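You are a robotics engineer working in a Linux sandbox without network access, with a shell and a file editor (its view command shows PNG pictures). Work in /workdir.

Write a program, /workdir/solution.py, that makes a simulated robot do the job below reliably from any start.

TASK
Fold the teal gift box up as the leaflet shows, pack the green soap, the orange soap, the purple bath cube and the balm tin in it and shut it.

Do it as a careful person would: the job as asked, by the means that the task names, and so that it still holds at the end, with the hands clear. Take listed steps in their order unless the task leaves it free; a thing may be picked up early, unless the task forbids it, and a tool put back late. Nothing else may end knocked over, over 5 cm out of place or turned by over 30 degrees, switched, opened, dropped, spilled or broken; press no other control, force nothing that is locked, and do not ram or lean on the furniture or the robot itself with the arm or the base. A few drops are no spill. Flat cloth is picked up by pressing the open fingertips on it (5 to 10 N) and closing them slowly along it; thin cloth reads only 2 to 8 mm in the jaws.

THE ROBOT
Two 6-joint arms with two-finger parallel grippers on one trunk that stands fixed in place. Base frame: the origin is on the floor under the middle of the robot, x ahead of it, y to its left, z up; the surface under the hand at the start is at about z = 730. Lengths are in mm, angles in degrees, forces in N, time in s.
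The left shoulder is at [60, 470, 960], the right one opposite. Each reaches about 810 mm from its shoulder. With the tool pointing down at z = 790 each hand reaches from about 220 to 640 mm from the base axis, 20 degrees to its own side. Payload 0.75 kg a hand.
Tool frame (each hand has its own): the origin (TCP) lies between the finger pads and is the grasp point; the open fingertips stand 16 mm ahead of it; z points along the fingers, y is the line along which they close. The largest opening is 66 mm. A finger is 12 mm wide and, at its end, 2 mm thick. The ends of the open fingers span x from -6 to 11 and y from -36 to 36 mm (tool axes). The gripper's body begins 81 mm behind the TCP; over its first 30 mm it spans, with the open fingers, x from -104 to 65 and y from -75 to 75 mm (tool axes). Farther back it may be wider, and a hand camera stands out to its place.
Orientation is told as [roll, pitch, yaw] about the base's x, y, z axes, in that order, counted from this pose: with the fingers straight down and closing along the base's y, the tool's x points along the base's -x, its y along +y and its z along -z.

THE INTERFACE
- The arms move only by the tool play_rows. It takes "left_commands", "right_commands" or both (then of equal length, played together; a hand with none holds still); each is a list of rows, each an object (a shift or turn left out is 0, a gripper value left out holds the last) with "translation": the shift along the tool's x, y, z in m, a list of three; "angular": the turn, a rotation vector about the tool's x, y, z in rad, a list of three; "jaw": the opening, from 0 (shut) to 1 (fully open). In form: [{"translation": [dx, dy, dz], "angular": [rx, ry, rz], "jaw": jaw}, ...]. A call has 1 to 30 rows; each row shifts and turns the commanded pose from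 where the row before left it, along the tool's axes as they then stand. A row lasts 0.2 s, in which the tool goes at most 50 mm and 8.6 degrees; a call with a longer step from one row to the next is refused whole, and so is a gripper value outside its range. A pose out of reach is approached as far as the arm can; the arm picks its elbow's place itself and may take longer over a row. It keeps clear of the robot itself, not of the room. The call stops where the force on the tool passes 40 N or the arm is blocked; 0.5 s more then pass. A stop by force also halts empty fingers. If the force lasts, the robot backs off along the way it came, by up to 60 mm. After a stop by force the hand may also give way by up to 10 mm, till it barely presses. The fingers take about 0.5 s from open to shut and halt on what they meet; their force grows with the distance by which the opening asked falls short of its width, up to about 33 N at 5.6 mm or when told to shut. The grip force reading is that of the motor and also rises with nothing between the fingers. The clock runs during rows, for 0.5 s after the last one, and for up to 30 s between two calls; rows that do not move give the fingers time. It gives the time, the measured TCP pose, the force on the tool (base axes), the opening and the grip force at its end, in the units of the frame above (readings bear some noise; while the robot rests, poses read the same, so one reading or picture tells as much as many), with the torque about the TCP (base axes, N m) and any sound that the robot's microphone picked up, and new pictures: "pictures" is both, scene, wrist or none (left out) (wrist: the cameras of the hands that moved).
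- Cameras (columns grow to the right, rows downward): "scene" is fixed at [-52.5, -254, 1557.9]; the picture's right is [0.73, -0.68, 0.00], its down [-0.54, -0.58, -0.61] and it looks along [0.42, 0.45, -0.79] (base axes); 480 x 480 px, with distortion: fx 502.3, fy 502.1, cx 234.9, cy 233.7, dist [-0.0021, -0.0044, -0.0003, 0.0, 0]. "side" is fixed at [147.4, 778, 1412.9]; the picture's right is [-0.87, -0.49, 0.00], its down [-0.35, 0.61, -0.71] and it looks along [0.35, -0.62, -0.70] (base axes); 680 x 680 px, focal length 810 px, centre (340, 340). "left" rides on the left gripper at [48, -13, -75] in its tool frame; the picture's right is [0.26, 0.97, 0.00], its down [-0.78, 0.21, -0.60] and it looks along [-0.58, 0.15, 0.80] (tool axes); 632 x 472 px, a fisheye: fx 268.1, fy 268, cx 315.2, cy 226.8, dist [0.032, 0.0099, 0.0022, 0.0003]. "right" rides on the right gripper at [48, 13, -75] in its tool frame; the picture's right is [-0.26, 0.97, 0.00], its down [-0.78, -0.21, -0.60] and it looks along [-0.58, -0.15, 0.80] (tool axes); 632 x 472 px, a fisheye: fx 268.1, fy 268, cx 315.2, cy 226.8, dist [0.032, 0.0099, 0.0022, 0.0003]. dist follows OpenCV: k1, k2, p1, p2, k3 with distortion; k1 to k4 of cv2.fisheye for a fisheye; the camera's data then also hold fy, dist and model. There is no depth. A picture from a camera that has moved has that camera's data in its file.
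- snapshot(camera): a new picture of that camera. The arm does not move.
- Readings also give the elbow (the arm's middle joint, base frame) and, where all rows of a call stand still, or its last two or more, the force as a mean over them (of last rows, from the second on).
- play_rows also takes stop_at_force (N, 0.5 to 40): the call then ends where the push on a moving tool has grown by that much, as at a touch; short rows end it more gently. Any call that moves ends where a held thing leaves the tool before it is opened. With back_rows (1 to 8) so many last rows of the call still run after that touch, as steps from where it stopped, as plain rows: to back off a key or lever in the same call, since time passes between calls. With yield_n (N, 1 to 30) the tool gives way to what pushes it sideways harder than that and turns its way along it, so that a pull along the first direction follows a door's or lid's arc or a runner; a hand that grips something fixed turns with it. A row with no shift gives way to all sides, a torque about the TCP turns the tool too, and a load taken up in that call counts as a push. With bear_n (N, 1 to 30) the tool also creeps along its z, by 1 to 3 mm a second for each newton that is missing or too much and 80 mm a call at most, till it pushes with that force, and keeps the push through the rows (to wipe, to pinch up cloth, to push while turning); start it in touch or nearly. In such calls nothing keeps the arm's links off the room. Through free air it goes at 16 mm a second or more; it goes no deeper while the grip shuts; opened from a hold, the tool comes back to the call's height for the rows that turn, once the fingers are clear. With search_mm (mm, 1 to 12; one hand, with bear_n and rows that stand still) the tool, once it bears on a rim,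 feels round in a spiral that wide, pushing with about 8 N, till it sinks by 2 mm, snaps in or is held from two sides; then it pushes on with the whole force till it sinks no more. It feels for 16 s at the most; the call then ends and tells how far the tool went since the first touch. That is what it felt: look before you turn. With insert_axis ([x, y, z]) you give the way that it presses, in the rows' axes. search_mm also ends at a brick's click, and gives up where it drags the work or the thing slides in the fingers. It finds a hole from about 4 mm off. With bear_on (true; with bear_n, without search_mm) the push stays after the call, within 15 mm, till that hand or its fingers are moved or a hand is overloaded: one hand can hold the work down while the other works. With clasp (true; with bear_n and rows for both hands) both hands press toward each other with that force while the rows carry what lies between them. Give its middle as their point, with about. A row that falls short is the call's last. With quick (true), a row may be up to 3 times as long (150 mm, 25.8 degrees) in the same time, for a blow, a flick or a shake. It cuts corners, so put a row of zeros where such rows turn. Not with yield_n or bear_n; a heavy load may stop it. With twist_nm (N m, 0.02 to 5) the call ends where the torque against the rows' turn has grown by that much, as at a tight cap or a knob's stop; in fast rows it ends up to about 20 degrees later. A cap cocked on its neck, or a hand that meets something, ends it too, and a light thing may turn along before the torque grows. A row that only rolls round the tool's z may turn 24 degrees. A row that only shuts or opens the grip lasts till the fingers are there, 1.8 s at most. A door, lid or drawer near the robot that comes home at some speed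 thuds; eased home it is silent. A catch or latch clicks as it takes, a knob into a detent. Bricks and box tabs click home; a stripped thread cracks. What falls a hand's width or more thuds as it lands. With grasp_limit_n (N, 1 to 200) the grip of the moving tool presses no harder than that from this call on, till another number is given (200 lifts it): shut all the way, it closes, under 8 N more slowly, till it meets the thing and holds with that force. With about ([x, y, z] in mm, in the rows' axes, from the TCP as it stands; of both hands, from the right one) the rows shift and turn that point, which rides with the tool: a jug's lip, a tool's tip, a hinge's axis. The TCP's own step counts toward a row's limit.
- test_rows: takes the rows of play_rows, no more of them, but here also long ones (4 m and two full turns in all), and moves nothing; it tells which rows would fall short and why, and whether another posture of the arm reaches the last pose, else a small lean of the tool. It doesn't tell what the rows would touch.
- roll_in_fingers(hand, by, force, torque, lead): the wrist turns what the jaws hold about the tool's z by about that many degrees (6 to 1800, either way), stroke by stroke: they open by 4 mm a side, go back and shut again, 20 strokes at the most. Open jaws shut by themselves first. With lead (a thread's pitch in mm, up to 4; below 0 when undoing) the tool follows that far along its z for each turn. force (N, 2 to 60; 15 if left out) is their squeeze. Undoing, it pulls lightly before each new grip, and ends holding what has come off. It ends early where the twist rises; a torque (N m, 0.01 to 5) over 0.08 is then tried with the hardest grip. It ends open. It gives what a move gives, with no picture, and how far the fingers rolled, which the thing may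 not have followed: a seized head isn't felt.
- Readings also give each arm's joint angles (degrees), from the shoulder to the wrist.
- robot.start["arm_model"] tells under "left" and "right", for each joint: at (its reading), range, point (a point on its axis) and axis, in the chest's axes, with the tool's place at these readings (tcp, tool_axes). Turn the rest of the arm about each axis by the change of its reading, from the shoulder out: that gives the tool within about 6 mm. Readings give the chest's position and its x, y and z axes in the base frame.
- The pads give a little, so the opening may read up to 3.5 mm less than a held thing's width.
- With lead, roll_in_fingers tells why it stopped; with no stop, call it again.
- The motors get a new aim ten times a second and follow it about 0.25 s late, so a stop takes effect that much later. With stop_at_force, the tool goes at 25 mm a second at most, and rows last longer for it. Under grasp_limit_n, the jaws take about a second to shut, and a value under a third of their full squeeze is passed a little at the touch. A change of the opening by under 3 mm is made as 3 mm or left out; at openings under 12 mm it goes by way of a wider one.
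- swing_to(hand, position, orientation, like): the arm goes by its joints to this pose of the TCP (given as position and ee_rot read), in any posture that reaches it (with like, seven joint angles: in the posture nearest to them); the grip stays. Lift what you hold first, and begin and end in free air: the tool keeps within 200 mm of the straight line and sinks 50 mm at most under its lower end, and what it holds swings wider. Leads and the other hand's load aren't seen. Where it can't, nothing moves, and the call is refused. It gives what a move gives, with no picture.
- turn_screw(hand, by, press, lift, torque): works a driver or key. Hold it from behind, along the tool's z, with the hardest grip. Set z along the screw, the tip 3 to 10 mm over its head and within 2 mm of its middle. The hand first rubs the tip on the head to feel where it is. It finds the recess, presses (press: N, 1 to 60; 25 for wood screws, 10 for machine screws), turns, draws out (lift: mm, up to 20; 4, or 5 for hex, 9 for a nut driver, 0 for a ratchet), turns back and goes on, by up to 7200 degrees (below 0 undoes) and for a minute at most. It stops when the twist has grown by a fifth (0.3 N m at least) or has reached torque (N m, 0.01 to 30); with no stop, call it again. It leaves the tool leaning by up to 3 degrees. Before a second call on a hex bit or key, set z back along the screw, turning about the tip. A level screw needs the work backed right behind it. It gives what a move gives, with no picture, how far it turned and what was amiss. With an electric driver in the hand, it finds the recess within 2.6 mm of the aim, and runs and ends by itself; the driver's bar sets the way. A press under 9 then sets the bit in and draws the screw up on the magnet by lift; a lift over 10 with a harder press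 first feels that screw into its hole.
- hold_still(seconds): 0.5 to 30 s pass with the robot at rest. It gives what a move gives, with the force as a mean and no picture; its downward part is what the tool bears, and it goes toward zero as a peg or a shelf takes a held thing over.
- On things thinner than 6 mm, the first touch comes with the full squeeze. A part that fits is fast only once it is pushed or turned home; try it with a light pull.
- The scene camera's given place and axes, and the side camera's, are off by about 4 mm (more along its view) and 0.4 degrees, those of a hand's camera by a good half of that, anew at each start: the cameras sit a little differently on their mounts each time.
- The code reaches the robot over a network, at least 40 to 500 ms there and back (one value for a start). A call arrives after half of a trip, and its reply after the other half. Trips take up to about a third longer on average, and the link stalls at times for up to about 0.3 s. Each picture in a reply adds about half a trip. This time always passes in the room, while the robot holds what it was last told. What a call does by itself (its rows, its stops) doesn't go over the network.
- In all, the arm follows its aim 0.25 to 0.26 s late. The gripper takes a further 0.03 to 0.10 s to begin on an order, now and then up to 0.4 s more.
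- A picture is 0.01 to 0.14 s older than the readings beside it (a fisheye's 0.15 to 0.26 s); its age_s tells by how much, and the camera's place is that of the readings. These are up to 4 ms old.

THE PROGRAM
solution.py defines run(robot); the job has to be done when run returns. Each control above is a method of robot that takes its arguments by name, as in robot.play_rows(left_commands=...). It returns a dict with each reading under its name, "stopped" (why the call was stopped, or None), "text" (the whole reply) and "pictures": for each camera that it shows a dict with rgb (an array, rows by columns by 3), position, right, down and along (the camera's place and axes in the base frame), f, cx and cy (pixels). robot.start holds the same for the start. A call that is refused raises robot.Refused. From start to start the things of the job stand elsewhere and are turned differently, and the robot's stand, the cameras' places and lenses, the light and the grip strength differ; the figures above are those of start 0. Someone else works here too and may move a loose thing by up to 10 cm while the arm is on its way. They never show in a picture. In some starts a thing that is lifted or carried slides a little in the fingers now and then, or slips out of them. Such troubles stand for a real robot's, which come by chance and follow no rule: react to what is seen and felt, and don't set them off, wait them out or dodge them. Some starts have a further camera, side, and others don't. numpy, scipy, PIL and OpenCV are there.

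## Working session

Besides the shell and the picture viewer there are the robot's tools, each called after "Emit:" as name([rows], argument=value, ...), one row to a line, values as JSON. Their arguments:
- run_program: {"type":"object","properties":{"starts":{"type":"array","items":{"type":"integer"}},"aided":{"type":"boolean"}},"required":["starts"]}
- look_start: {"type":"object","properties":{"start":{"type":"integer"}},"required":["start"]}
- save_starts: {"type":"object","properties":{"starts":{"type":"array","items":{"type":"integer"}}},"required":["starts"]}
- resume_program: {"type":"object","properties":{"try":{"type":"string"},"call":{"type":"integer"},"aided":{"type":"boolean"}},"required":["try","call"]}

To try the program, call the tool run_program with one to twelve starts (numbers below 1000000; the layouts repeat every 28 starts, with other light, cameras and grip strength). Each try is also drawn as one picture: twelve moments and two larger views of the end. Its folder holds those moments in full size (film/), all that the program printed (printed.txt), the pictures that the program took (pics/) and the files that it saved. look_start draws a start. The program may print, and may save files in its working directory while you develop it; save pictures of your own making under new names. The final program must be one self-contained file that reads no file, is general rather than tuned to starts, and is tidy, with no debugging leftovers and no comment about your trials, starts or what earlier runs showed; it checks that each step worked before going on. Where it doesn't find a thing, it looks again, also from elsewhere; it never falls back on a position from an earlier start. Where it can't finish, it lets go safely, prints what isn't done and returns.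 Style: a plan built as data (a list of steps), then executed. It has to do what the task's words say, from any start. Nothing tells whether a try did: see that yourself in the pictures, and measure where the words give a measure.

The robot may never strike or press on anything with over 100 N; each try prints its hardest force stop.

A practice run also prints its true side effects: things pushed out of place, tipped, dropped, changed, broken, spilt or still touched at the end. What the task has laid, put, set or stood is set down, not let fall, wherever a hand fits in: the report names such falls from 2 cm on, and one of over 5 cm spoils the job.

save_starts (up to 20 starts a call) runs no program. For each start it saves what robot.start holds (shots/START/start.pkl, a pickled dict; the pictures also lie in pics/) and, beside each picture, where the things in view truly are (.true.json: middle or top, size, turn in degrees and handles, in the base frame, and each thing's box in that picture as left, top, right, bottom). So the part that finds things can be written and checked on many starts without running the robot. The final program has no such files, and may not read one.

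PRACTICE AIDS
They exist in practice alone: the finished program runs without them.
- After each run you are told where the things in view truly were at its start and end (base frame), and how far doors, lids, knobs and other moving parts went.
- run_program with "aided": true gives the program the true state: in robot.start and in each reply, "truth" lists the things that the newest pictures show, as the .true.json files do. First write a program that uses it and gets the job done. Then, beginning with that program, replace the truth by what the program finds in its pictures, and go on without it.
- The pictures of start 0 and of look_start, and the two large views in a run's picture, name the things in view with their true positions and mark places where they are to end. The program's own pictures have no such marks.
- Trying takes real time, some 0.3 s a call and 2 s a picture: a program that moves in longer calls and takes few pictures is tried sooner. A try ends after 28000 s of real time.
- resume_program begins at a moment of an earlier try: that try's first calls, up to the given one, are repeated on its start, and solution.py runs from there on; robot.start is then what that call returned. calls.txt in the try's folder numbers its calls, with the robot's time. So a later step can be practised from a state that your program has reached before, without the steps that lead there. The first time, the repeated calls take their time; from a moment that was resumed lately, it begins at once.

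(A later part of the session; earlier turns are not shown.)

```bash
cd /workdir; wc -l src/*.py; cat src/z_plan.py src/d_world.py
```

```text
  159 src/a_geometry.py
  100 src/b_blank.py
  105 src/c_picture.py
  237 src/d_world.py
  298 src/e_motion.py
   76 src/f_survey.py
  265 src/g_handling.py
  477 src/h_folding.py
  199 src/i_packing.py
   66 src/z_plan.py
 1982 total
def at_least(angle, *panels):
    return lambda rig: all(rig.world.angle(panel) >= angle and panel not in rig.world.unsure() for panel in panels)


def build_plan():
    """The steps in their order: what each is, its stroke with arguments, its check, and how many strokes it may take."""
    ears, last_ear = ("right back ear", "right front ear", "left back ear"), ("left front ear",)
    return [
        ("find the blank", survey, (), lambda rig: rig.clearance is not None, 2),
        ("lift a side", lift_a_side, (), lambda rig: max(map(rig.world.angle, SIDES)) >= LIFTED, 12),
        *((f"stand up the {side}", stand_up, (side, 86, "sides"), at_least(81, side), 12) for side in SIDES),
        ("turn in three ears", turn_ears, (ears, -55), at_least(76, *ears), 4),
        ("turn in the last ear", turn_ears, (last_ear, 74), at_least(76, *last_ear), 4),
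        ("roll the front wall over and lock it", fold_front, (), lambda rig: rig.clicks and rig.world.angle("wall top") > 80, 18),
        *((f"stand up the {wing}", stand_up, (wing, 91, "wings"), at_least(86.5, wing), 14)
          for wing in ("right lid wing", "left lid wing")),
        ("stand up the lid flap", stand_up, ("lid flap", 55, "wings"), at_least(43, "lid flap"), 12),
        ("raise the back wall", raise_back, (), at_least(25, "back wall"), 3),
        *((f"pack the {item}", pack, (item,), lambda rig, item=item: item in rig.packed, 9) for item in SLOTS),
        ("shut the lid", shut_lid, (), at_least(84, "lid", "back wall"), 5),
    ]


def let_go(rig):
    """Opens any jaws that are down at the work and lifts them clear; a hand that holds the work down goes last."""
    for hand, arm in sorted(rig.arms.items(), key=lambda item: norm(item[1].push)):
        if rig.tip(hand)[2, 3] < TABLE + 150:
            arm.relax()
            rig.stay(hand, jaw=min(OPEN, arm.width + 18), hold=2, grasp_limit_n=200)
            rig.withdraw(hand, 25, 160)


def carry_out(rig, name, stroke, arguments, done, tries):
    """Repeats a step's stroke until its check holds; tells whether it does."""
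    for _ in range(tries):
        if done(rig):
            return True
        try:
            stroke(rig, *arguments)
        except (Failed, rig.robot.Refused) as trouble:
            print(f"{name}: {trouble}")
            rig.troubled = True
            let_go(rig)
            if rig.clearance is not None:
                rig.world.loosen(8, 3)
                park(rig, RIGHT)
                inspect(rig)
    return done(rig)


def execute(rig, plan):
    for number, step in enumerate(plan):
        try:
            finished = carry_out(rig, *step)
        except (Failed, rig.robot.Refused) as trouble:
            print(f"{step[0]}: {trouble}")
            finished = False
        if not finished:
            let_go(rig)
            print("Not done:", "; ".join(name for name, *_ in plan[number:]))
            return
    print("The box is folded, packed and shut.")


def run(robot):
    execute(Rig(robot), build_plan())
BOX, ANGLES = slice(0, 3), slice(3, 17)
ARM = {"left": slice(17, 34), "right": slice(34, 51)}
FOUND = 0.6  # Share of the box's edges that a picture has to confirm.
ARM_SPREAD = vec(0.8, 0.8, 1, 3, 3, 3, 2, 2, 2, 0.2, 0.2, 0.8, 0.8, 0.8, 0.25, 0.25, 0.25)


def screws(axes, points):
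    """Velocity fields of turns by one degree."""
    return np.radians(np.hstack([axes, np.cross(points, axes)]))


SLIDES = np.hstack([np.zeros((3, 3)), np.eye(3)])


def lying(x, y, yaw):
    return shift(x, y, TABLE + CARD / 2) @ turn(Z, yaw)


class World:
    """A Kalman filter over the box's place, its creases and the errors of the arms' readings.

    An arm's error consists of six joint offsets, a shift and a tilt of its foot, and a passing rest.
    """

    def __init__(self, chains):
        self.chains = chains
        self.looks = dict.fromkeys(HANDS, 0)
        self.x = np.zeros(51)
        self.cov = np.diag(np.r_[15, 15, 3, np.full(14, 0.2), ARM_SPREAD, ARM_SPREAD] ** 2)

    def box(self):
        return lying(*self.x[BOX])

    def put(self, pose, mm, degrees):
        """Takes it that the box has been moved to about this pose."""
        self.x[BOX] = *pose[:2, 3], np.degrees(np.arctan2(pose[1, 0], pose[0, 0]))
        self.loosen(mm, degrees)

    def panels(self):
        return placed_panels(self.box(), self.x[ANGLES])

    def angle(self, panel):
        return self.x[2 + INDEX[panel]]

    def spread(self, panel):
        return np.sqrt(np.diag(self.cov))[2 + INDEX[panel]]

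    def unsure(self):
        return [panel for panel in NAMES[1:] if self.spread(panel) > 5]

    def height(self):
        return edge_points(self.panels())[:, 2].max() - TABLE

    def crease(self, panel):
        return self.panels()[PARENT[INDEX[panel]]] @ CREASE[INDEX[panel]]

    def gap(self, points):
        """How near points come to the card."""
        poses = self.panels()
        local = (points - poses[:, None, :3, 3]) @ poses[:, :3, :3]
        outside = (local[..., :2] @ BOUNDS[:, :, :2].transpose(0, 2, 1) + BOUNDS[:, None, :, 2]).max(2)
        return np.hypot(outside.clip(0), local[..., 2]).min()

    def expect(self, panel, angle, spread):
        i = 2 + INDEX[panel]
        self.cov[i, :] = self.cov[:, i] = 0
        self.x[i], self.cov[i, i] = angle, spread ** 2

    def attempt(self, panel, angle, spread):
        """Expects a panel at an angle, without ruling out that it stays as it is."""
        self.expect(panel, angle, max(spread, abs(angle - self.angle(panel)) / 2.5))

    def doubt(self, degrees, *panels):
        for panel in panels:
            self.cov[2 + INDEX[panel], 2 + INDEX[panel]] += degrees ** 2

    def loosen(self, mm, degrees):
        self.cov[BOX, BOX] += np.diag([mm, mm, degrees]) ** 2

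    def arm_moved(self, hand, degrees):
        keep = np.exp(-degrees / 40)
        rest = slice(ARM[hand].start + 11, ARM[hand].stop)
        self.x[rest] *= keep
        self.cov[rest, :] *= keep
        self.cov[:, rest] *= keep
        self.cov[rest, rest] += np.diag(ARM_SPREAD[11:] ** 2) * (1 - keep ** 2)

    def foot(self, hand):
        error = self.x[ARM[hand]]
        return shift(*error[6:9]) @ turn((*error[9:11], 0), about=self.chains[hand].shoulder)

    def tip(self, hand, q):
        """Where the fingertips truly are at these joint readings."""
        error = self.x[ARM[hand]]
        return displaced(self.foot(hand) @ self.chains[hand].forward(q + error[:6])[0], error[11:14], error[14:])

    def joints(self, hand, pose, q=None):
        error = self.x[ARM[hand]]
        plain = inverse(self.foot(hand)) @ displaced(pose, -error[11:14], -error[14:])
        q, miss = self.chains[hand].solve(plain, None if q is None else q + error[:6])
        return q - error[:6], miss

    def misses(self, hand, q, mount, picture, k, target, normal):
        """How far edge points lie from their targets in the picture, and how that changes with the state."""
        camera, poses = self.tip(hand, q) @ mount, self.panels()
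        points = self.edges(camera)[0][k]
        miss, *moved = (((picture.pixels(apply(inverse(camera), points + 0.05 * way)) - target) * normal).sum(1)
                        for way in (0 * X, X, Y, Z))
        gradient = (np.array(moved) - miss).T / 0.05
        creases = np.array([poses[PARENT[i]] @ CREASE[i] for i in range(1, len(NAMES))])
        tip, joints, axes = self.chains[hand].forward(q)
        wrench = np.hstack([np.cross(points, gradient), gradient])
        slopes = np.zeros((len(points), len(self.x)))
        slopes[:, BOX] = wrench @ np.vstack([SLIDES[:2], screws(Z, poses[0, :3, 3])]).T
        slopes[:, ANGLES] = wrench @ screws(creases[:, :3, 0], creases[:, :3, 3]).T * CARRIED[EDGE_OWNERS[k]]
        slopes[:, ARM[hand]] = -wrench @ np.vstack([screws(axes, joints), SLIDES, screws(np.eye(3)[:2], joints[1]),
                                                    SLIDES, screws(np.eye(3), tip[:3, 3])]).T
        return miss, slopes

    def edges(self, camera):
        """Outline points on the faces turned to the camera, with their directions and outward normals."""
        poses = self.panels()
        points, axes = edge_points(poses), poses[EDGE_OWNERS, :3, :3]
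        outward, face = np.einsum("nij,nj->ni", axes, EDGE_NORMALS), axes[:, :, 2]
        points += face * (CARD / 2 * np.sign(((camera[:3, 3] - points) * face).sum(1)))[:, None]
        return points, np.cross(face, outward), outward

    def outline(self, picture, camera):
        """The edge points in view: their numbers, pixels and normals, and whether no card lies behind them."""
        points, along, outward = self.edges(camera)
        poses, axes, eye = self.panels(), camera[:3, :3], camera[:3, 3]
        local = (points - eye) @ axes
        k = np.flatnonzero(picture.shows(local))
        pixels, normal = across(picture, local[k], along[k] @ axes, outward[k] @ axes)
        inside, on, near, far = (cast(poses, eye, picture.rays(pixels + off * normal) @ axes.T) for off in (-3, 0, 3, 6))
        distance, behind = norm(local[k]), np.minimum(near, far).min(0)
        faced = inside.argmin(0) == EDGE_OWNERS[k]
        keep = (on.min(0) > distance - 4) & np.isfinite(inside.min(0)) & (np.isinf(behind) | faced & (behind > distance + 8))
        return k[keep], pixels[keep], normal[keep], np.isinf(behind[keep])

    def match(self, picture, camera, span):
        """Edge points that the picture shows within span pixels, their places there, and the points that it should show."""
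        k, pixels, normal, free = self.outline(picture, camera)
        if not len(k):
            return k, pixels, normal, k
        offsets = np.arange(-span - 3, span + 3.01, 0.5)
        track = pixels[:, None] + offsets[:, None] * normal[:, None]
        card, cyan = sample(picture.card, track), sample(picture.cyan, track)
        i = np.arange(6, len(offsets) - 6)
        fall = (cyan[:, i - 2] - cyan[:, i + 2]) / (np.maximum(cyan[:, i - 2], cyan[:, i + 2]).clip(0) + 15)
        inside, outside = card[:, i - 6] + card[:, i - 4], card[:, i + 6] + card[:, i + 4]
        strength = np.where(free[:, None], fall * (outside < -0.8), np.abs(fall) * (np.abs(outside) > 0.3) * (span < 9))
        score = np.where((inside > 0.8) & (strength > 0.16), np.abs(cyan[:, i - 1] - cyan[:, i + 1]), 0)
        score = score * np.exp(-0.5 * (offsets[i] / (span + 1)) ** 2)
        best, found = score.argmax(1) + 6, score.max(1) > 1
        target = pixels + normal * (offsets[best] + 0.5 * step_place(cyan, best, 3))[:, None]
        hidden = (card[:, np.abs(offsets) <= 3] == 0).any(1)
        return k[found], target[found], normal[found], k[found | free & ~hidden]

    def search_place(self, picture, camera, spread):
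        """Moves the box to where the outline of its well-known panels fits the picture best."""
        k, _, normal, free = self.outline(picture, camera)
        known = ~(CARRIED & (np.sqrt(np.diag(self.cov))[ANGLES] > 5)).any(1)[EDGE_OWNERS[k]] & free
        if known.sum() < 20:
            return
        stride = 1 + known.sum() // 150
        points, normal = self.edges(camera)[0][k[known]][::stride], normal[known][::stride]
        grid = np.stack(np.meshgrid(*[np.linspace(-2.8, 2.8, count) for count in (19, 19, 11)]), -1).reshape(-1, 3)
        moves = grid * spread
        reach = 3 + 0.35 * spread[0] * picture.focus[0] / np.median(norm(points - camera[:3, 3]))
        arms = (points[:, :2] - self.x[:2]) @ (1, 1j)
        flat = arms * np.exp(1j * np.radians(moves[:, 2:])) + ((moves[:, :2] + self.x[:2]) @ (1, 1j))[:, None]
        pixels = picture.pixels(apply(inverse(camera), np.stack(np.broadcast_arrays(flat.real, flat.imag, points[:, 2]), -1)))
        blurred = cv2.GaussianBlur(picture.card, (0, 0), reach / 2)
        score = (sample(blurred, pixels - reach * normal) - sample(blurred, pixels + reach * normal)).mean(1)
        self.x[BOX] += moves[(score - 0.012 * norm(grid) ** 2).argmax()]

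    def search_angle(self, picture, camera, panel):
        """Turns a panel to the angle at which its edges and its area fit the picture best."""
        i, mean, spread = 2 + INDEX[panel], self.angle(panel), self.spread(panel)
        angles = np.arange(np.clip(mean - 3 * spread, -12, 120), np.clip(mean + 3 * spread, 3, 135), 3.0)
        pixels = np.stack(np.meshgrid(*[np.arange(4, size, 7) for size in picture.card.shape[::-1]]), -1).reshape(-1, 2)
        card, rays = picture.card[pixels[:, 1], pixels[:, 0]], picture.rays(pixels) @ camera[:3, :3].T
        moved = CARRIED[:, INDEX[panel] - 1]
        bare = (card != 0) & np.isinf(cast(self.panels(), camera[:3, 3], rays, ~moved)).all(0)
        scores = []
        for angle in angles:
            self.x[i] = angle
            k, _, _, due = self.match(picture, camera, 3)
            covered = np.isfinite(cast(self.panels(), camera[:3, 3], rays[bare], moved)).any(0)
            scores.append(2 * len(k) - len(due) + 0.25 * card[bare][covered].sum() - 2 * ((angle - mean) / spread) ** 2)
        self.x[i] = angles[np.argmax(scores)]

    def refine(self, hand, q, mount, picture, prior, spans):
        """Fits the whole state to the picture's edges; gives its covariance, the points that fit and those that should."""
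        knowledge = np.linalg.inv(self.cov)
        for span in spans:
            k, target, normal, due = self.match(picture, self.tip(hand, q) @ mount, span)
            if len(k) < 12:
                return self.cov, k[:0], due
            for _ in range(2):
                miss, slopes = self.misses(hand, q, mount, picture, k, target, normal)
                weight = 0.2 / (max(0.7, span / 4) ** 2 + miss ** 2)
                total = knowledge + slopes.T @ (slopes * weight[:, None])
                self.x = self.x - np.linalg.solve(total, slopes.T @ (weight * miss) + knowledge @ (self.x - prior))
        return np.linalg.inv(total), k[np.abs(miss) < 1.5], due

    def observe(self, hand, q, mount, picture):
        """Takes in a hand camera's picture, if the box is found in it; gives the share of its edges that fit."""
        prior, camera = self.x.copy(), self.tip(hand, q) @ mount
        rough = self.looks[hand] < 3
        spread = np.sqrt(np.diag(self.cov)[BOX] + rough * vec(12, 12, 3) ** 2)
        if spread[:2].max() > 2.5:
            self.search_place(picture, camera, np.maximum(spread, (spread[:2].max(), spread[:2].max(), 1)))
        unsure = self.unsure()
        for panel in unsure + unsure[:-1]:
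            self.search_angle(picture, camera, panel)
        spans = (30, 20, 12, 6, 3, 3) if rough or spread[0] > 14 else (12, 7, 4, 3, 3)
        cov, fitting, due = self.refine(hand, q, mount, picture, prior, spans)
        share = len(fitting) / max(len(due), 30)
        if share < FOUND:
            self.x = prior
            return share
        self.cov = cov
        self.looks[hand] += 1
        fitting, due = (np.bincount(EDGE_OWNERS[k], minlength=len(NAMES)) for k in (fitting, due))
        self.doubt(30, *(name for name, a, b in list(zip(NAMES, fitting, due))[1:] if b >= 15 and a < 0.12 * b))
        return share

    def foresee(self, hand, q, mount, picture):
        """How many edge points a picture like this one would show from a posture, and the spreads that it would leave."""
        k, pixels, normal, free = self.outline(picture, self.tip(hand, q) @ mount)
        if free.sum() < 12:
            return 0, np.sqrt(np.diag(self.cov))
        clear = free & (sample(picture.card, pixels[None])[0] != 0)
        slopes = self.misses(hand, q, mount, picture, k[clear], pixels[clear], normal[clear])[1]
        return clear.sum(), np.sqrt(np.diag(np.linalg.inv(np.linalg.inv(self.cov) + 0.05 * slopes.T @ slopes)))
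```

```bash
cd /workdir; cat src/a_geometry.py src/b_blank.py
```

```text
import re
import time
from collections import Counter
from itertools import product

import cv2
import numpy as np
from scipy.spatial.transform import Rotation

X, Y, Z = np.eye(3)
TABLE = 730.0
HANDS = LEFT, RIGHT = "left", "right"


def vec(*values):
    return np.array(values, float)


def norm(v):
    return np.linalg.norm(v, axis=-1)


def sin(degrees):
    return np.sin(np.radians(degrees))


def cos(degrees):
    return np.cos(np.radians(degrees))


def polar(radius, degrees):
    """A point in the plane across the x axis, at an angle from y toward z."""
    return radius * vec(0, cos(degrees), sin(degrees))


def shift(x=0.0, y=0.0, z=0.0):
    pose = np.eye(4)
    pose[:3, 3] = x, y, z
    return pose


def turn(axis, degrees=None, about=None):
    """Rotation about an axis through a point; with no angle, the axis is a rotation vector in degrees."""
    size = float(np.linalg.norm(axis))
    pose = np.eye(4)
    if size < 1e-12:
        return pose
    x, y, z = np.asarray(axis, float) / size
    angle = np.radians(size if degrees is None else degrees)
    cross = np.array([[0, -z, y], [z, 0, -x], [-y, x, 0]])
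    pose[:3, :3] += np.sin(angle) * cross + (1 - np.cos(angle)) * cross @ cross
    if about is not None:
        pose[:3, 3] = about - pose[:3, :3] @ about
    return pose


def frame(axes, origin):
    """Pose from three nearly orthogonal axes and an origin."""
    u, _, v = np.linalg.svd(np.array(axes, float).T)
    pose = shift(*origin)
    pose[:3, :3] = u @ v
    return pose


def inverse(pose):
    out = np.eye(4)
    out[:3, :3] = pose[:3, :3].T
    out[:3, 3] = -pose[:3, :3].T @ pose[:3, 3]
    return out


def apply(pose, points):
    return np.asarray(points, float) @ pose[:3, :3].T + pose[:3, 3]


def difference(a, b):
    """Shift (mm) and rotation vector (degrees) that take pose a to pose b."""
    return b[:3, 3] - a[:3, 3], Rotation.from_matrix(b[:3, :3] @ a[:3, :3].T).as_rotvec(degrees=True)


def displaced(pose, move, spin=(0, 0, 0)):
    return shift(*move) @ turn(spin, about=pose[:3, 3]) @ pose


def line(a, b, step=30.0, swing=6.0):
    """Evenly spaced poses after a, up to b."""
    move, spin = difference(a, b)
    count = int(np.ceil(max(norm(move) / step, norm(spin) / swing, 1e-6)))
    return [displaced(a, move * k / count, spin * k / count) for k in range(1, count + 1)]


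def steps(first, last, size):
    """Evenly spaced values after first, up to last."""
    return np.linspace(first, last, int(np.ceil(max(abs(last - first) / size, 1e-6))) + 1)[1:]


def wrap(degrees):
    return (degrees + 180.0) % 360.0 - 180.0


DOWN = turn(Y, 180)
TIP = shift(3.5, 0, 16)
JOINTS = [0, 1, 3, 4, 5, 6]


def tool(x, y, z, yaw=0.0, lean_x=0.0, lean_y=0.0):
    """Fingertips at a point, pointing down, turned by yaw and with the wrist leaning toward x and y."""
    return shift(x, y, z) @ turn((-lean_y, lean_x, 0)) @ turn(Z, yaw) @ DOWN


class Chain:
    """Kinematics of one arm, from joint angles in degrees to the frame between the fingertips."""

    def __init__(self, model, chest):
        self.at = vec(*model["at"])[JOINTS]
        self.points = np.array(model["point"])[JOINTS] + chest
        self.axes = np.array(model["axis"])[JOINTS]
        self.axes /= norm(self.axes)[:, None]
        self.limits = np.array(model["range"])[JOINTS]
        self.tip = frame(model["tool_axes"], model["tcp"] + chest) @ TIP
        self.shoulder = self.points[1]

    def forward(self, q):
        pose, points, axes = np.eye(4), [], []
        for point, axis, angle in zip(self.points, self.axes, q - self.at):
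            points.append(apply(pose, point))
            axes.append(pose[:3, :3] @ axis)
            pose = pose @ turn(axis, angle, point)
        return pose @ self.tip, np.array(points), np.array(axes)

    def solve(self, goal, q=None):
        """Joint angles for a pose, near q or in the ordinary posture, and what is left of the distance."""
        fresh = q is None
        q = self.seed(goal) if fresh else q.copy()
        for _ in range(25):
            pose, points, axes = self.forward(q)
            move, spin = difference(pose, goal)
            error = np.r_[move, 3.5 * spin]
            if norm(error) < 0.02:
                break
            slope = np.hstack([np.radians(np.cross(axes, pose[:3, 3] - points)), 3.5 * axes]).T
            change = np.linalg.solve(slope.T @ slope + 0.006 * np.eye(6), slope.T @ error)
            q += change * min(1.0, 25.0 / np.abs(change).max())
        if fresh:
            q[5] = wrap(q[5])
        return q, norm(error)

    def seed(self, goal):
        q = vec(self.at[0], 35, 85, 0, 60, 0)
        now = self.forward(q)[0][:3, 3] - self.shoulder
        wanted = apply(goal, (0, 0, -216)) - self.shoulder
        q[0] += self.axes[0, 2] * wrap(np.degrees(np.arctan2(wanted[1], wanted[0]) - np.arctan2(now[1], now[0])))
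        pose, _, axes = self.forward(q)
        q[5] = np.degrees(np.arctan2(np.cross(pose[:3, 0], goal[:3, 0]) @ axes[5], pose[:3, 0] @ goal[:3, 0]))
        return q

    def margin(self, q):
        """Degrees left before the nearest joint limit or the wrist's straight posture."""
        return min((q - self.limits[:, 0]).min(), (self.limits[:, 1] - q).min(), q[4] - 10, q[2] - 16)
CARD = 1.5


def mirrored(outline):
    return [(-x, y) for x, y in outline][::-1]


def symmetric(outline):
    return outline + mirrored(outline)


SIDE = [(91, -57.2), (145, -57.2), (145, 57.2), (91, 57.2)]
BACK_EAR = [(93.7, 57.2), (143.5, 57.2), (143.5, 96), (133.5, 116.3), (93.7, 116.3)]
FRONT_EAR = [(x, -y) for x, y in BACK_EAR][::-1]
WING = [(87.3, 119), (96, 120.5), (105, 126.3), (115, 137), (125, 152.3), (134.5, 170.5), (134.5, 202.5), (87.3, 220.5)]

# The blank laid flat, seen from its inside: x along the base, y toward the lid.
# Each panel has its parent, a point on its crease, the crease's axis and its outline.
PANELS = {
    "base": (None, (0, 0), (1, 0), symmetric([(91, -59.6), (91, 59.6)])),
    "right side": ("base", (91, 0), (0, -1), SIDE),
    "left side": ("base", (-91, 0), (0, 1), mirrored(SIDE)),
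    "right front ear": ("right side", (118, -57.2), (-1, 0), FRONT_EAR),
    "left front ear": ("left side", (-118, -57.2), (-1, 0), mirrored(FRONT_EAR)),
    "right back ear": ("right side", (118, 57.2), (1, 0), BACK_EAR),
    "left back ear": ("left side", (-118, 57.2), (1, 0), mirrored(BACK_EAR)),
    "front wall": ("base", (0, -59.6), (-1, 0), symmetric([(91.5, -113.5), (91.5, -59.6)])),
    "wall top": ("front wall", (0, -113.5), (-1, 0), symmetric([(89, -118.4), (89, -113.5)])),
    "inner wall": ("wall top", (0, -118.4), (-1, 0), symmetric([(86, -171.5), (88.7, -118.4)])),
    "back wall": ("base", (0, 59.6), (1, 0), symmetric([(91, 59.6), (91, 113.5)])),
    "lid": ("back wall", (0, 113.5), (1, 0), symmetric([(87.3, 113.5), (87.3, 225.2)])),
    "lid flap": ("lid", (0, 225.2), (1, 0), symmetric([(83, 225.2), (72, 272)])),
    "right lid wing": ("lid", (87.3, 186.5), (0, -1), WING),
    "left lid wing": ("lid", (-87.3, 186.5), (0, 1), mirrored(WING)),
}
NAMES = list(PANELS)
INDEX = {name: i for i, name in enumerate(NAMES)}
PARENT = [INDEX.get(PANELS[name][0]) for name in NAMES]
# A crease's frame has x along the crease, y toward the panel and z out of the parent's inside face.
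CREASE = [frame([(*axis, 0), (-axis[1], axis[0], 0), Z], (*point, 0)) for _, point, axis, _ in PANELS.values()]

LENGTH = {name: apply(inverse(CREASE[INDEX[name]]), [(x, y, 0) for x, y in PANELS[name][3]])[:, 1].max() for name in NAMES}


def carried_by():
    """For each panel, which creases move it."""
    table = np.eye(len(NAMES), dtype=bool)
    for i in range(1, len(NAMES)):
        table[i] |= table[PARENT[i]]
    return table[:, 1:]


def borders():
    """Per panel its bounding lines; and points along all outlines, with their outward normals and panels."""
    lines = np.zeros((len(NAMES), 8, 3))
    lines[:, :, 2] = -1e3
    points, normals, owners = [], [], []
    for i, name in enumerate(NAMES):
        outline = np.array(PANELS[name][3], float)
        for j, (a, b) in enumerate(zip(outline, np.roll(outline, -1, 0))):
            normal = vec(b[1] - a[1], a[0] - b[0]) / norm(b - a)
            lines[i, j] = *normal, -normal @ a
            count = max(1, int(norm(b - a) / 5))
            for k in range(count):
                x, y = a + (b - a) * (k + 0.5) / count
                if y < -171 and 30 < abs(x) < 71:
                    if not 37 < abs(x) < 64:
                        continue
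                    y -= 2.3
                points.append((x, y, 0))
                normals.append((*normal, 0))
                owners.append(i)
    return lines, np.array(points), np.array(normals), np.array(owners)


CARRIED = carried_by()
BOUNDS, EDGE_POINTS, EDGE_NORMALS, EDGE_OWNERS = borders()


def placed_panels(base, angles):
    """For each panel, the pose that takes flat coordinates to the room."""
    poses = [base]
    for i in range(1, len(NAMES)):
        poses.append(poses[PARENT[i]] @ turn(CREASE[i][:3, 0], angles[i - 1], CREASE[i][:3, 3]))
    return np.array(poses)


def cast(poses, origin, rays, chosen=slice(None)):
    """How far along each ray each panel is met; infinite where it is missed."""
    poses, bounds = poses[chosen], BOUNDS[chosen]
    start = np.einsum("pji,pj->pi", poses[:, :3, :3], origin - poses[:, :3, 3])
    way = rays @ poses[:, :3, :3]
    depth = -start[:, None, 2] / np.where(np.abs(way[..., 2]) < 1e-9, 1e-9, way[..., 2])
    hit = start[:, None, :2] + depth[..., None] * way[..., :2]
    outside = (hit @ bounds[:, :, :2].transpose(0, 2, 1) + bounds[:, None, :, 2]).max(2)
    return np.where((outside < 0) & (depth > 0), depth, np.inf)


def edge_points(poses):
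    return np.einsum("nij,nj->ni", poses[EDGE_OWNERS, :3, :3], EDGE_POINTS) + poses[EDGE_OWNERS, :3, 3]
```

```bash
cd /workdir; cat src/c_picture.py src/e_motion.py
```

```text
class Picture:
    """One picture with its lens; the camera's frame has x to the right, y down and z along the view."""

    def __init__(self, data):
        self.pose = frame([data["right"], data["down"], data["along"]], data["position"])
        self.focus = vec(data["f"], data.get("fy", data["f"]))
        self.centre = vec(data["cx"], data["cy"])
        self.fisheye = data.get("model") == "fisheye"
        dist = np.zeros(5) if data.get("dist") is None else data["dist"]
        self.radial = dist[:4] if self.fisheye else [dist[0], dist[1], dist[4], 0.0]
        self.rgb = np.asarray(data["rgb"], np.float32)
        self.bright = self.rgb.max(2)
        self.cyan = self.rgb[..., 1:].min(2) - self.rgb[..., 0]
        smooth = cv2.GaussianBlur(self.rgb, (0, 0), 0.7)
        blue_green = smooth[..., 1:].min(2)
        teal = (blue_green - smooth[..., 0]) / (blue_green + 20)
        lit = (smooth.max(2) > 0.3 * np.percentile(self.bright, 90)) | (teal > 0.27)
        # 1 on the teal card, -1 on anything else, 0 where the robot or darkness hides the view.
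        self.card = np.clip((teal - 0.1) / 0.08, -1, 1) * lit

    def hide_fingers(self, mount, width):
        for sign in (1, -1):
            corners = [(x, sign * (width / 2 + y), -h) for h in (-0.5, 25, 50, 70)
                       for x in (-5.5 - 0.36 * h, 5.5 + 0.22 * h) for y in (-0.7, 3.4 + 0.42 * h)]
            outline = cv2.convexHull(self.pixels(apply(inverse(mount), corners)).astype(np.int32))
            cv2.fillConvexPoly(self.card, outline, 0.0)

    def stretch(self, radius):
        square = np.minimum(radius * radius, 3.0)
        a, b, c, d = self.radial
        return 1 + square * (a + square * (b + square * (c + square * d)))

    def pixels(self, points):
        off = norm(points[..., :2]) + 1e-9
        radius = np.arctan2(off, points[..., 2]) if self.fisheye else off / np.maximum(points[..., 2], 1.0)
        return points[..., :2] * (radius * self.stretch(radius) / off)[..., None] * self.focus + self.centre

    def rays(self, pixels):
        flat = (pixels - self.centre) / self.focus
        seen = norm(flat) + 1e-9
        radius = seen
        for _ in range(5):
            radius = seen / self.stretch(radius)
        angle = radius if self.fisheye else np.arctan(radius)
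        return np.concatenate([flat * (np.sin(angle) / seen)[..., None], np.cos(angle)[..., None]], -1)

    def shows(self, points, border=4):
        pixels = self.pixels(points)
        size = vec(*self.bright.shape[::-1])
        return (pixels > border).all(-1) & (pixels < size - border).all(-1) & (points[..., 2] > 0.15 * norm(points))


def sample(image, pixels):
    grid = pixels.reshape(-1, pixels.shape[-2], 2).astype(np.float32)
    found = cv2.remap(image, grid[..., 0], grid[..., 1], cv2.INTER_LINEAR, borderValue=0)
    return found.reshape(pixels.shape[:-1] + image.shape[2:])


def across(picture, points, along, outward):
    """Where edge points are seen, and the edges' outward normals in the picture."""
    pixels = picture.pixels(points)
    tangent = picture.pixels(points + 0.3 * along) - pixels
    normal = tangent[:, ::-1] * (1, -1) / (norm(tangent)[:, None] + 1e-9)
    side = ((picture.pixels(points + 0.3 * outward) - pixels) * normal).sum(1)
    return pixels, normal * np.where(side < 0, -1, 1)[:, None]


def step_place(profiles, index, half):
    """Offset, in samples, of the step in each profile from the given index."""
    part = profiles[np.arange(len(profiles))[:, None], index[:, None] + np.arange(-half, half + 1)]
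    rise = part[:, :1] - part[:, -1:]
    share = (part - part[:, -1:]) / np.where(np.abs(rise) < 1, 1, rise)
    return np.clip(share, 0, 1).sum(1) - 0.5 - half


def fit_mount(picture, mount, width):
    """Corrects a hand camera's place from the outline of the dark fingers; gives it with the number of matches."""
    points, along, middles = [], [], []
    for sign in (1, -1):
        for a, b, count in (((4.8, 0, 0), (-4.8, 0, 0), 4), ((-4.8, 0, 0), (-28.1, 6.3, -66), 10),
                            ((4.8, 2.66, 0), (10.25, 13.1, -26), 8)):
            a, b = ((vec(*end) + Y * width / 2) * (1, sign, 1) for end in (a, b))
            for share in np.linspace(0.2, 0.8, count) if count == 4 else np.linspace(0.06, 0.95, count):
                points.append(a + share * (b - a))
                along.append((b - a) / norm(b - a))
                middles.append((-0.5, sign * (width / 2 + 3), -16))
    axes, given = mount[:3, :3], mount[:3, 3]
    points, along, middles, place = np.array(points), np.array(along), np.array(middles), given
    for span in (16, 12, 6, 3):
        pixels, normal = across(picture, (points - place) @ axes, along @ axes, (points - middles) @ axes)
        offsets = np.arange(-span - 2, span + 2.01, 0.5)
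        bright = sample(picture.bright, pixels[:, None] + offsets[:, None] * normal[:, None])
        i = np.arange(4, len(offsets) - 4)
        score = np.where((bright[:, i - 4] < 70) & (bright[:, i + 4] > 90), bright[:, i + 1] - bright[:, i - 1], 0)
        score = score * np.exp(-0.5 * (offsets[i] / span) ** 2)
        best, found = score.argmax(1) + 4, score.max(1) > 10
        target = pixels + normal * (offsets[best] + 0.5 * step_place(bright, best, 4))[:, None]
        for _ in range(4):
            miss, *moved = (((picture.pixels((points - place - 0.01 * way) @ axes) - target) * normal).sum(1)
                            for way in (0 * X, X, Y, Z))
            slope = (np.array(moved) - miss).T / 0.01
            weight = found / ((span / 6) ** 2 + miss ** 2)
            place = place - np.linalg.solve(slope.T @ (slope * weight[:, None]) + np.eye(3) / 6,
                                            slope.T @ (weight * miss) + (place - given) / 6)
    return frame(axes.T, place), int((found & (np.abs(miss) < 0.6)).sum())
OPEN = 66.0
FRICTION = vec(0.15, 0.52, 0.33, 0.13, 0.23, 0.16)  # Degrees by which each unloaded joint trails its command.
STIFFNESS = vec(2.4, 4.6, 4.0, 0.7, 1.1, 0.3)  # N m per degree

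# Points of the gripper's rail and of its camera parts; below PLATFORM_TOP they keep beyond PLATFORM_EDGE.
BULK = np.array([(x, y, -h) for spans in (((-36, 28), (-77, 77), (92, 128)), ((-124, -36), (-25, 25), (110, 160)),
                                          ((20, 63), (-29, 29), (82, 112)))
                 for x, y, h in product(*(np.linspace(a, b, (b - a) // 12 + 2) for a, b in spans))])
PLATFORM_EDGE, PLATFORM_TOP = 186.0, 842.0


def hand_points(width):
    """Points of the gripper and along its fingers' edges, without their tips."""
    return np.vstack([BULK, [(x, sign * (width / 2 + y), -h) for h in range(14, 68, 3) for sign in (1, -1)
                             for x in (-4.8 - 0.35 * h, 4.8 + 0.21 * h) for y in (0, 2.7 + 0.4 * h)]])


class Failed(Exception):
    """A step could not be done."""


class Arm:
    """One arm's readings and the command that it was last given."""

    def __init__(self, name, start):
        self.name = name
        self.chain = Chain(start["arm_model"][name], vec(*start["chest position"]))
        self.read(start)
        self.forget(0.75)
        self.sight = Picture(start["pictures"][name])
        self.mount = self.given_mount = inverse(self.reading) @ self.sight.pose
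        self.mount_matches = 30

    def read(self, reply):
        def value(key):
            return np.array(reply[f"{self.name}_{key}"], float)

        tool = shift(*value("position"))
        tool[:3, :3] = Rotation.from_euler("xyz", value("ee_rot"), degrees=True).as_matrix()
        self.reading = tool @ DOWN @ TIP
        self.q = self.chain.solve(self.reading, value("joint angles")[JOINTS])[0]
        self.width, self.grip, self.force = float(value("width")), float(value("grip_force")), value("contact_force")

    def sag(self, q):
        """Degrees by which each joint has to be led against the weight that it bears."""
        tip, points, axes = self.chain.forward(q)
        wrist, hand = (np.cross(axes, point - points)[:, 2] / 1000 for point in (points[4], tip[:3, 3]))
        return wrist * (0, 2.68, 1.2, 0, 0, 0) + hand * (0, 0, 0, 1.84, 0.53, 0)

    def relax(self):
        self.aim, self.way = self.q.copy(), np.zeros(6)
        self.push, self.finger, self.jaw = np.zeros(3), 0.0, None

    def forget(self, sagged=0.25):
        """After a stop the robot goes on from about where the arm is."""
        self.relax()
        self.command, self.lessons = self.chain.forward(self.q + sagged * self.sag(self.q))[0], 0

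    def row(self, q, jaw, push, finger):
        """The row that brings the joints to q, leading each by its friction and by its share of the push."""
        self.way = np.clip(self.way + (q - self.aim) / 0.08, -1, 1)
        self.aim, self.finger = q, finger
        self.push = self.push + (push - self.push) * min(1.0, 9.0 / (norm(push - self.push) + 1e-9))
        tip, points, axes = self.chain.forward(q)
        torque = np.cross(axes, apply(tip, Y * finger) - points) @ self.push / 1000
        way, sag = self.way.copy(), self.sag(q)
        way[1] = max(way[1], min(0.0, -1 - self.push[2] / 5))
        lead = sag + way * (FRICTION - (0, 0.46 * sag[1], 0, 0, 0, 0)) + torque / STIFFNESS
        wanted = self.chain.forward(q + lead)[0] @ inverse(TIP)
        last = self.command @ inverse(TIP)
        move, spin = difference(last, wanted)
        share = min(1.0, 49.0 / (norm(move) + 1e-9), 8.5 / (norm(spin) + 1e-9))
        self.command = displaced(last, share * move, share * spin) @ TIP
        row = {"translation": list(share * move @ last[:3, :3] / 1000),
               "angular": list(np.radians(share * spin @ last[:3, :3]))}
        if jaw is not None and jaw != self.jaw:
            row["jaw"], self.jaw = float(np.clip(jaw / OPEN, 0, 1)), jaw
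        return row

    def learn(self):
        """Refines what the robot's command is taken to be, from where the arm has come to rest in free air."""
        move, spin = difference(self.chain.forward(self.aim)[0], self.reading)
        self.lessons += 1
        gain = 0.8 / self.lessons
        self.command = displaced(self.command, max(gain, 0.35) * move.clip(-8 * gain - 2, 8 * gain + 2),
                                 max(0.7 * gain, 0.15) * spin.clip(-1, 1))


class Rig:
    """The robot with what is known about the room."""

    def __init__(self, robot):
        self.robot = robot
        self.arms = {hand: Arm(hand, robot.start) for hand in HANDS}
        self.world = World({hand: arm.chain for hand, arm in self.arms.items()})
        self.fixed_cameras = [name for name in robot.start["pictures"] if name not in HANDS]
        self.clearance, self.clicks, self.troubled = None, 0, False
        self.packed, self.places, self.handed_over, self.stances = set(), {}, None, Counter()
        for hand, arm in self.arms.items():
            self.check_mount(hand, arm.sight)
            arm.sight.hide_fingers(arm.mount, OPEN)

    def check_mount(self, hand, picture):
        arm = self.arms[hand]
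        if arm.width > OPEN - 1 and arm.mount_matches < 44:
            mount, matches = fit_mount(picture, arm.given_mount, arm.width)
            if matches > arm.mount_matches:
                arm.mount, arm.mount_matches = mount, matches

    def tip(self, hand):
        return self.world.tip(hand, self.arms[hand].q)

    def goal(self, hand):
        return self.world.tip(hand, self.arms[hand].aim)

    def call(self, control, **arguments):
        reply = getattr(self.robot, control)(**arguments)
        self.clicks += str(reply.get("heard")).count("click")
        if control != "snapshot":
            for hand, arm in self.arms.items():
                before = arm.q
                arm.read(reply)
                self.world.arm_moved(hand, norm(arm.q - before))
        return reply

    def play(self, hand, postures, jaw=None, hold=0, push=(0, 0, 0), finger=0.0, **options):
        """Runs through joint postures; tells whether the run came to its end.

        The push is a force that the tips are to exert, at the place finger along their closing line.
        The jaws' opening and the push are given for all postures or for each.
        A run that is stopped while it pushes on purpose, or because card left the jaws, is taken up again.
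        """
        arm, pushes = self.arms[hand], np.broadcast_to(push, (len(postures), 3))
        rows = list(zip(postures, jaw if np.ndim(jaw) else [jaw] * len(postures), pushes))
        rows += rows[-1:] * hold
        stops, share = 0, 1.0
        while rows:
            commands = [arm.row(q, opening, share * force, finger) for q, opening, force in rows[:30]]
            reply = self.call("play_rows", **{hand + "_commands": commands}, **options)
            if any("out of reach" in key for key in reply):
                arm.forget()
                return False
            if not reply["stopped"]:
                rows = rows[30:]
                continue
            stops += 1
            emptied = "left the tool" in reply["stopped"]
            self.recover(hand)
            if stops > 3 or not (emptied or pushes.any()):
                return False
            row = re.search(r"row (\d+)", reply["stopped"])
            rows = rows[max(0, min(int(row[1]), len(rows)) - 2) if row else 0:]
            share *= 1.0 if emptied else 0.6
        return True

    def recover(self, hand):
        """A stop ends all commands, so a hand that was holding the work down takes that up again."""
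        for name, arm in self.arms.items():
            aim, push, finger = arm.aim, arm.push, arm.finger
            arm.forget()
            if name != hand and push.any():
                self.call("play_rows", **{name + "_commands": [arm.row(aim, None, push, finger) for _ in range(3)]})

    def release(self, hand, opening):
        """Opens the jaws where they stand, and makes sure of it."""
        for _ in range(3):
            self.stay(hand, jaw=opening, hold=1, grasp_limit_n=200)
            if self.arms[hand].width > opening - 4:
                return
            self.arms[hand].jaw = None
        raise Failed(f"the {hand} jaws don't open")

    def reach(self, hand, poses, q=None):
        """Joint postures along poses, as far as the arm can take them."""
        found = []
        for pose in poses:
            q, miss = self.world.joints(hand, pose, q)
            bulk = apply(pose, BULK)
            cramped = ((bulk[:, 0] < PLATFORM_EDGE) & (bulk[:, 2] < PLATFORM_TOP)).any()
            if miss > 0.5 or cramped or self.arms[hand].chain.margin(q) < 1.2:
                break
            found.append(q)
        return found

    def postures(self, hand, poses, q=None):
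        found = self.reach(hand, poses, q)
        if len(found) < len(poses):
            raise Failed(f"a pose is out of the {hand} arm's reach")
        return found

    def effort(self, hand, poses, spare=0.0):
        """How awkward it is to go to the first of these poses and through the rest; infinite if it can't be done."""
        arm, found = self.arms[hand], self.reach(hand, poses)
        if len(found) < len(poses) or min(map(arm.chain.margin, found)) < spare:
            return np.inf
        tight = max(0.0, 9 - min(map(arm.chain.margin, found)))
        return np.abs(np.diff(found, axis=0)).sum() + 0.1 * np.abs(found[0] - arm.aim).sum() + 15 * tight

    def easiest(self, hand, options, poses):
        """Of options, each with its own cost, the one whose poses suit the arm best."""
        efforts = {option: cost + self.effort(hand, poses(option)) for option, cost in options.items()}
        if not np.isfinite(min(efforts.values())):
            raise Failed(f"the work is out of the {hand} arm's reach")
        return min(efforts, key=efforts.get)

    def follow(self, hand, poses, **options):
        """Runs through poses; fails if the arm is stopped on its way."""
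        if not self.play(hand, self.postures(hand, poses, self.arms[hand].aim), **options):
            raise Failed(f"the {hand} arm was stopped")

    def move(self, hand, pose, step=30.0, swing=6.0, **options):
        self.follow(hand, line(self.goal(hand), pose, step, swing), **options)

    def check_place(self, hand, within=9.0):
        if norm((self.tip(hand) - self.goal(hand))[:3, 3]) > within:
            self.arms[hand].lessons = 0
            raise Failed(f"the {hand} hand is held off its place")

    def stay(self, hand, hold=2, **options):
        self.play(hand, [self.arms[hand].aim], hold=hold, **options)

    def wait(self, seconds):
        self.call("hold_still", seconds=seconds)

    def sweep(self, hand, start, end):
        """Joint postures straight from one to another, spaced to fit the rows' limits."""
        chain = self.arms[hand].chain
        count = int(np.abs(end - start).max() / 8) + 1
        while True:
            postures = [start + (end - start) * k / count for k in range(count + 1)]
            poses = [chain.forward(q)[0] for q in postures]
            if all(norm(move) < 42 and norm(spin) < 8 for move, spin in map(difference, poses, poses[1:])):
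                return postures[1:]
            count += 1 + count // 10

    def lifted(self, hand, q, level):
        """The posture q, with the fingertips raised to a level if they are below it."""
        pose = self.world.tip(hand, q)
        return (self.reach(hand, [shift(z=level - pose[2, 3]) @ pose], q) or [q])[0] if pose[2, 3] < level else q

    def travel(self, hand, pose, height=100.0, jaw=None):
        """Goes up to a height over the table, across to a place above the pose and down to it."""
        arm, here = self.arms[hand], self.goal(hand)
        rise, fall = (line(end, shift(z=max(0, TABLE + height - end[2, 3])) @ end) for end in (here, pose))
        rise = self.reach(hand, rise, arm.aim) or [arm.aim]
        last = self.postures(hand, [pose])
        fall = last + self.reach(hand, fall, last[0])
        level = min(self.world.tip(hand, q)[2, 3] for q in (rise[-1], fall[-1]))
        postures = rise + [self.lifted(hand, q, level) for q in self.sweep(hand, rise[-1], fall[-1])] + fall[::-1]
        if not self.play(hand, postures, jaw=[None] * len(rise) + [jaw] * (len(postures) - len(rise)), hold=1):
            raise Failed(f"the {hand} arm was stopped on its way")
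        arm.learn()

    def withdraw(self, hand, back=0.0, height=120.0):
        """Eases off, draws the fingers back along themselves and lifts them, as far as the arm can."""
        here = self.goal(hand)
        out = shift(z=3) @ here @ shift(z=-back)
        poses = line(here, shift(z=3) @ here, 1.5) + line(shift(z=3) @ here, out, 15)
        poses += line(out, shift(z=max(0, TABLE + height - out[2, 3])) @ out)
        self.play(hand, self.reach(hand, poses, self.arms[hand].aim))

    def picture(self, hand):
        """A picture from the hand once it has come to rest; the picture's place renews the readings."""
        arm = self.arms[hand]
        time.sleep(0.3)
        picture = Picture(self.call("snapshot", camera=hand)["pictures"][hand])
        arm.reading = picture.pose @ inverse(arm.given_mount)
        arm.q = arm.chain.solve(arm.reading, arm.q)[0]
        self.check_mount(hand, picture)
        picture.hide_fingers(arm.mount, arm.width)
        return picture

    def fixed_views(self):
        pictures = [Picture(self.call("snapshot", camera=name)["pictures"][name]) for name in self.fixed_cameras]
        return [(picture, picture.pose) for picture in pictures]

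    def view(self, hand):
        """A picture from the hand, with the camera's true pose."""
        picture = self.picture(hand)
        return picture, self.tip(hand) @ self.arms[hand].mount

    def look(self, hand):
        """Measures the box from where the hand is; gives the view, or None if the box isn't found in it."""
        arm, picture = self.arms[hand], self.picture(hand)
        share = self.world.observe(hand, arm.q, arm.mount, picture)
        return (picture, self.tip(hand) @ arm.mount) if share >= FOUND else None

    def settle(self, hand, target, within=2.5, look=False):
        """Brings the tips through free air to target(), which is worked out anew after a look."""
        arm = self.arms[hand]
        for attempt in range(3):
            self.move(hand, target(), step=10, hold=2)
            if look and attempt == 0:
                self.look(hand)
            self.check_place(hand)
            arm.learn()
            if norm((self.tip(hand) - target())[:3, 3]) < within:
                return
```

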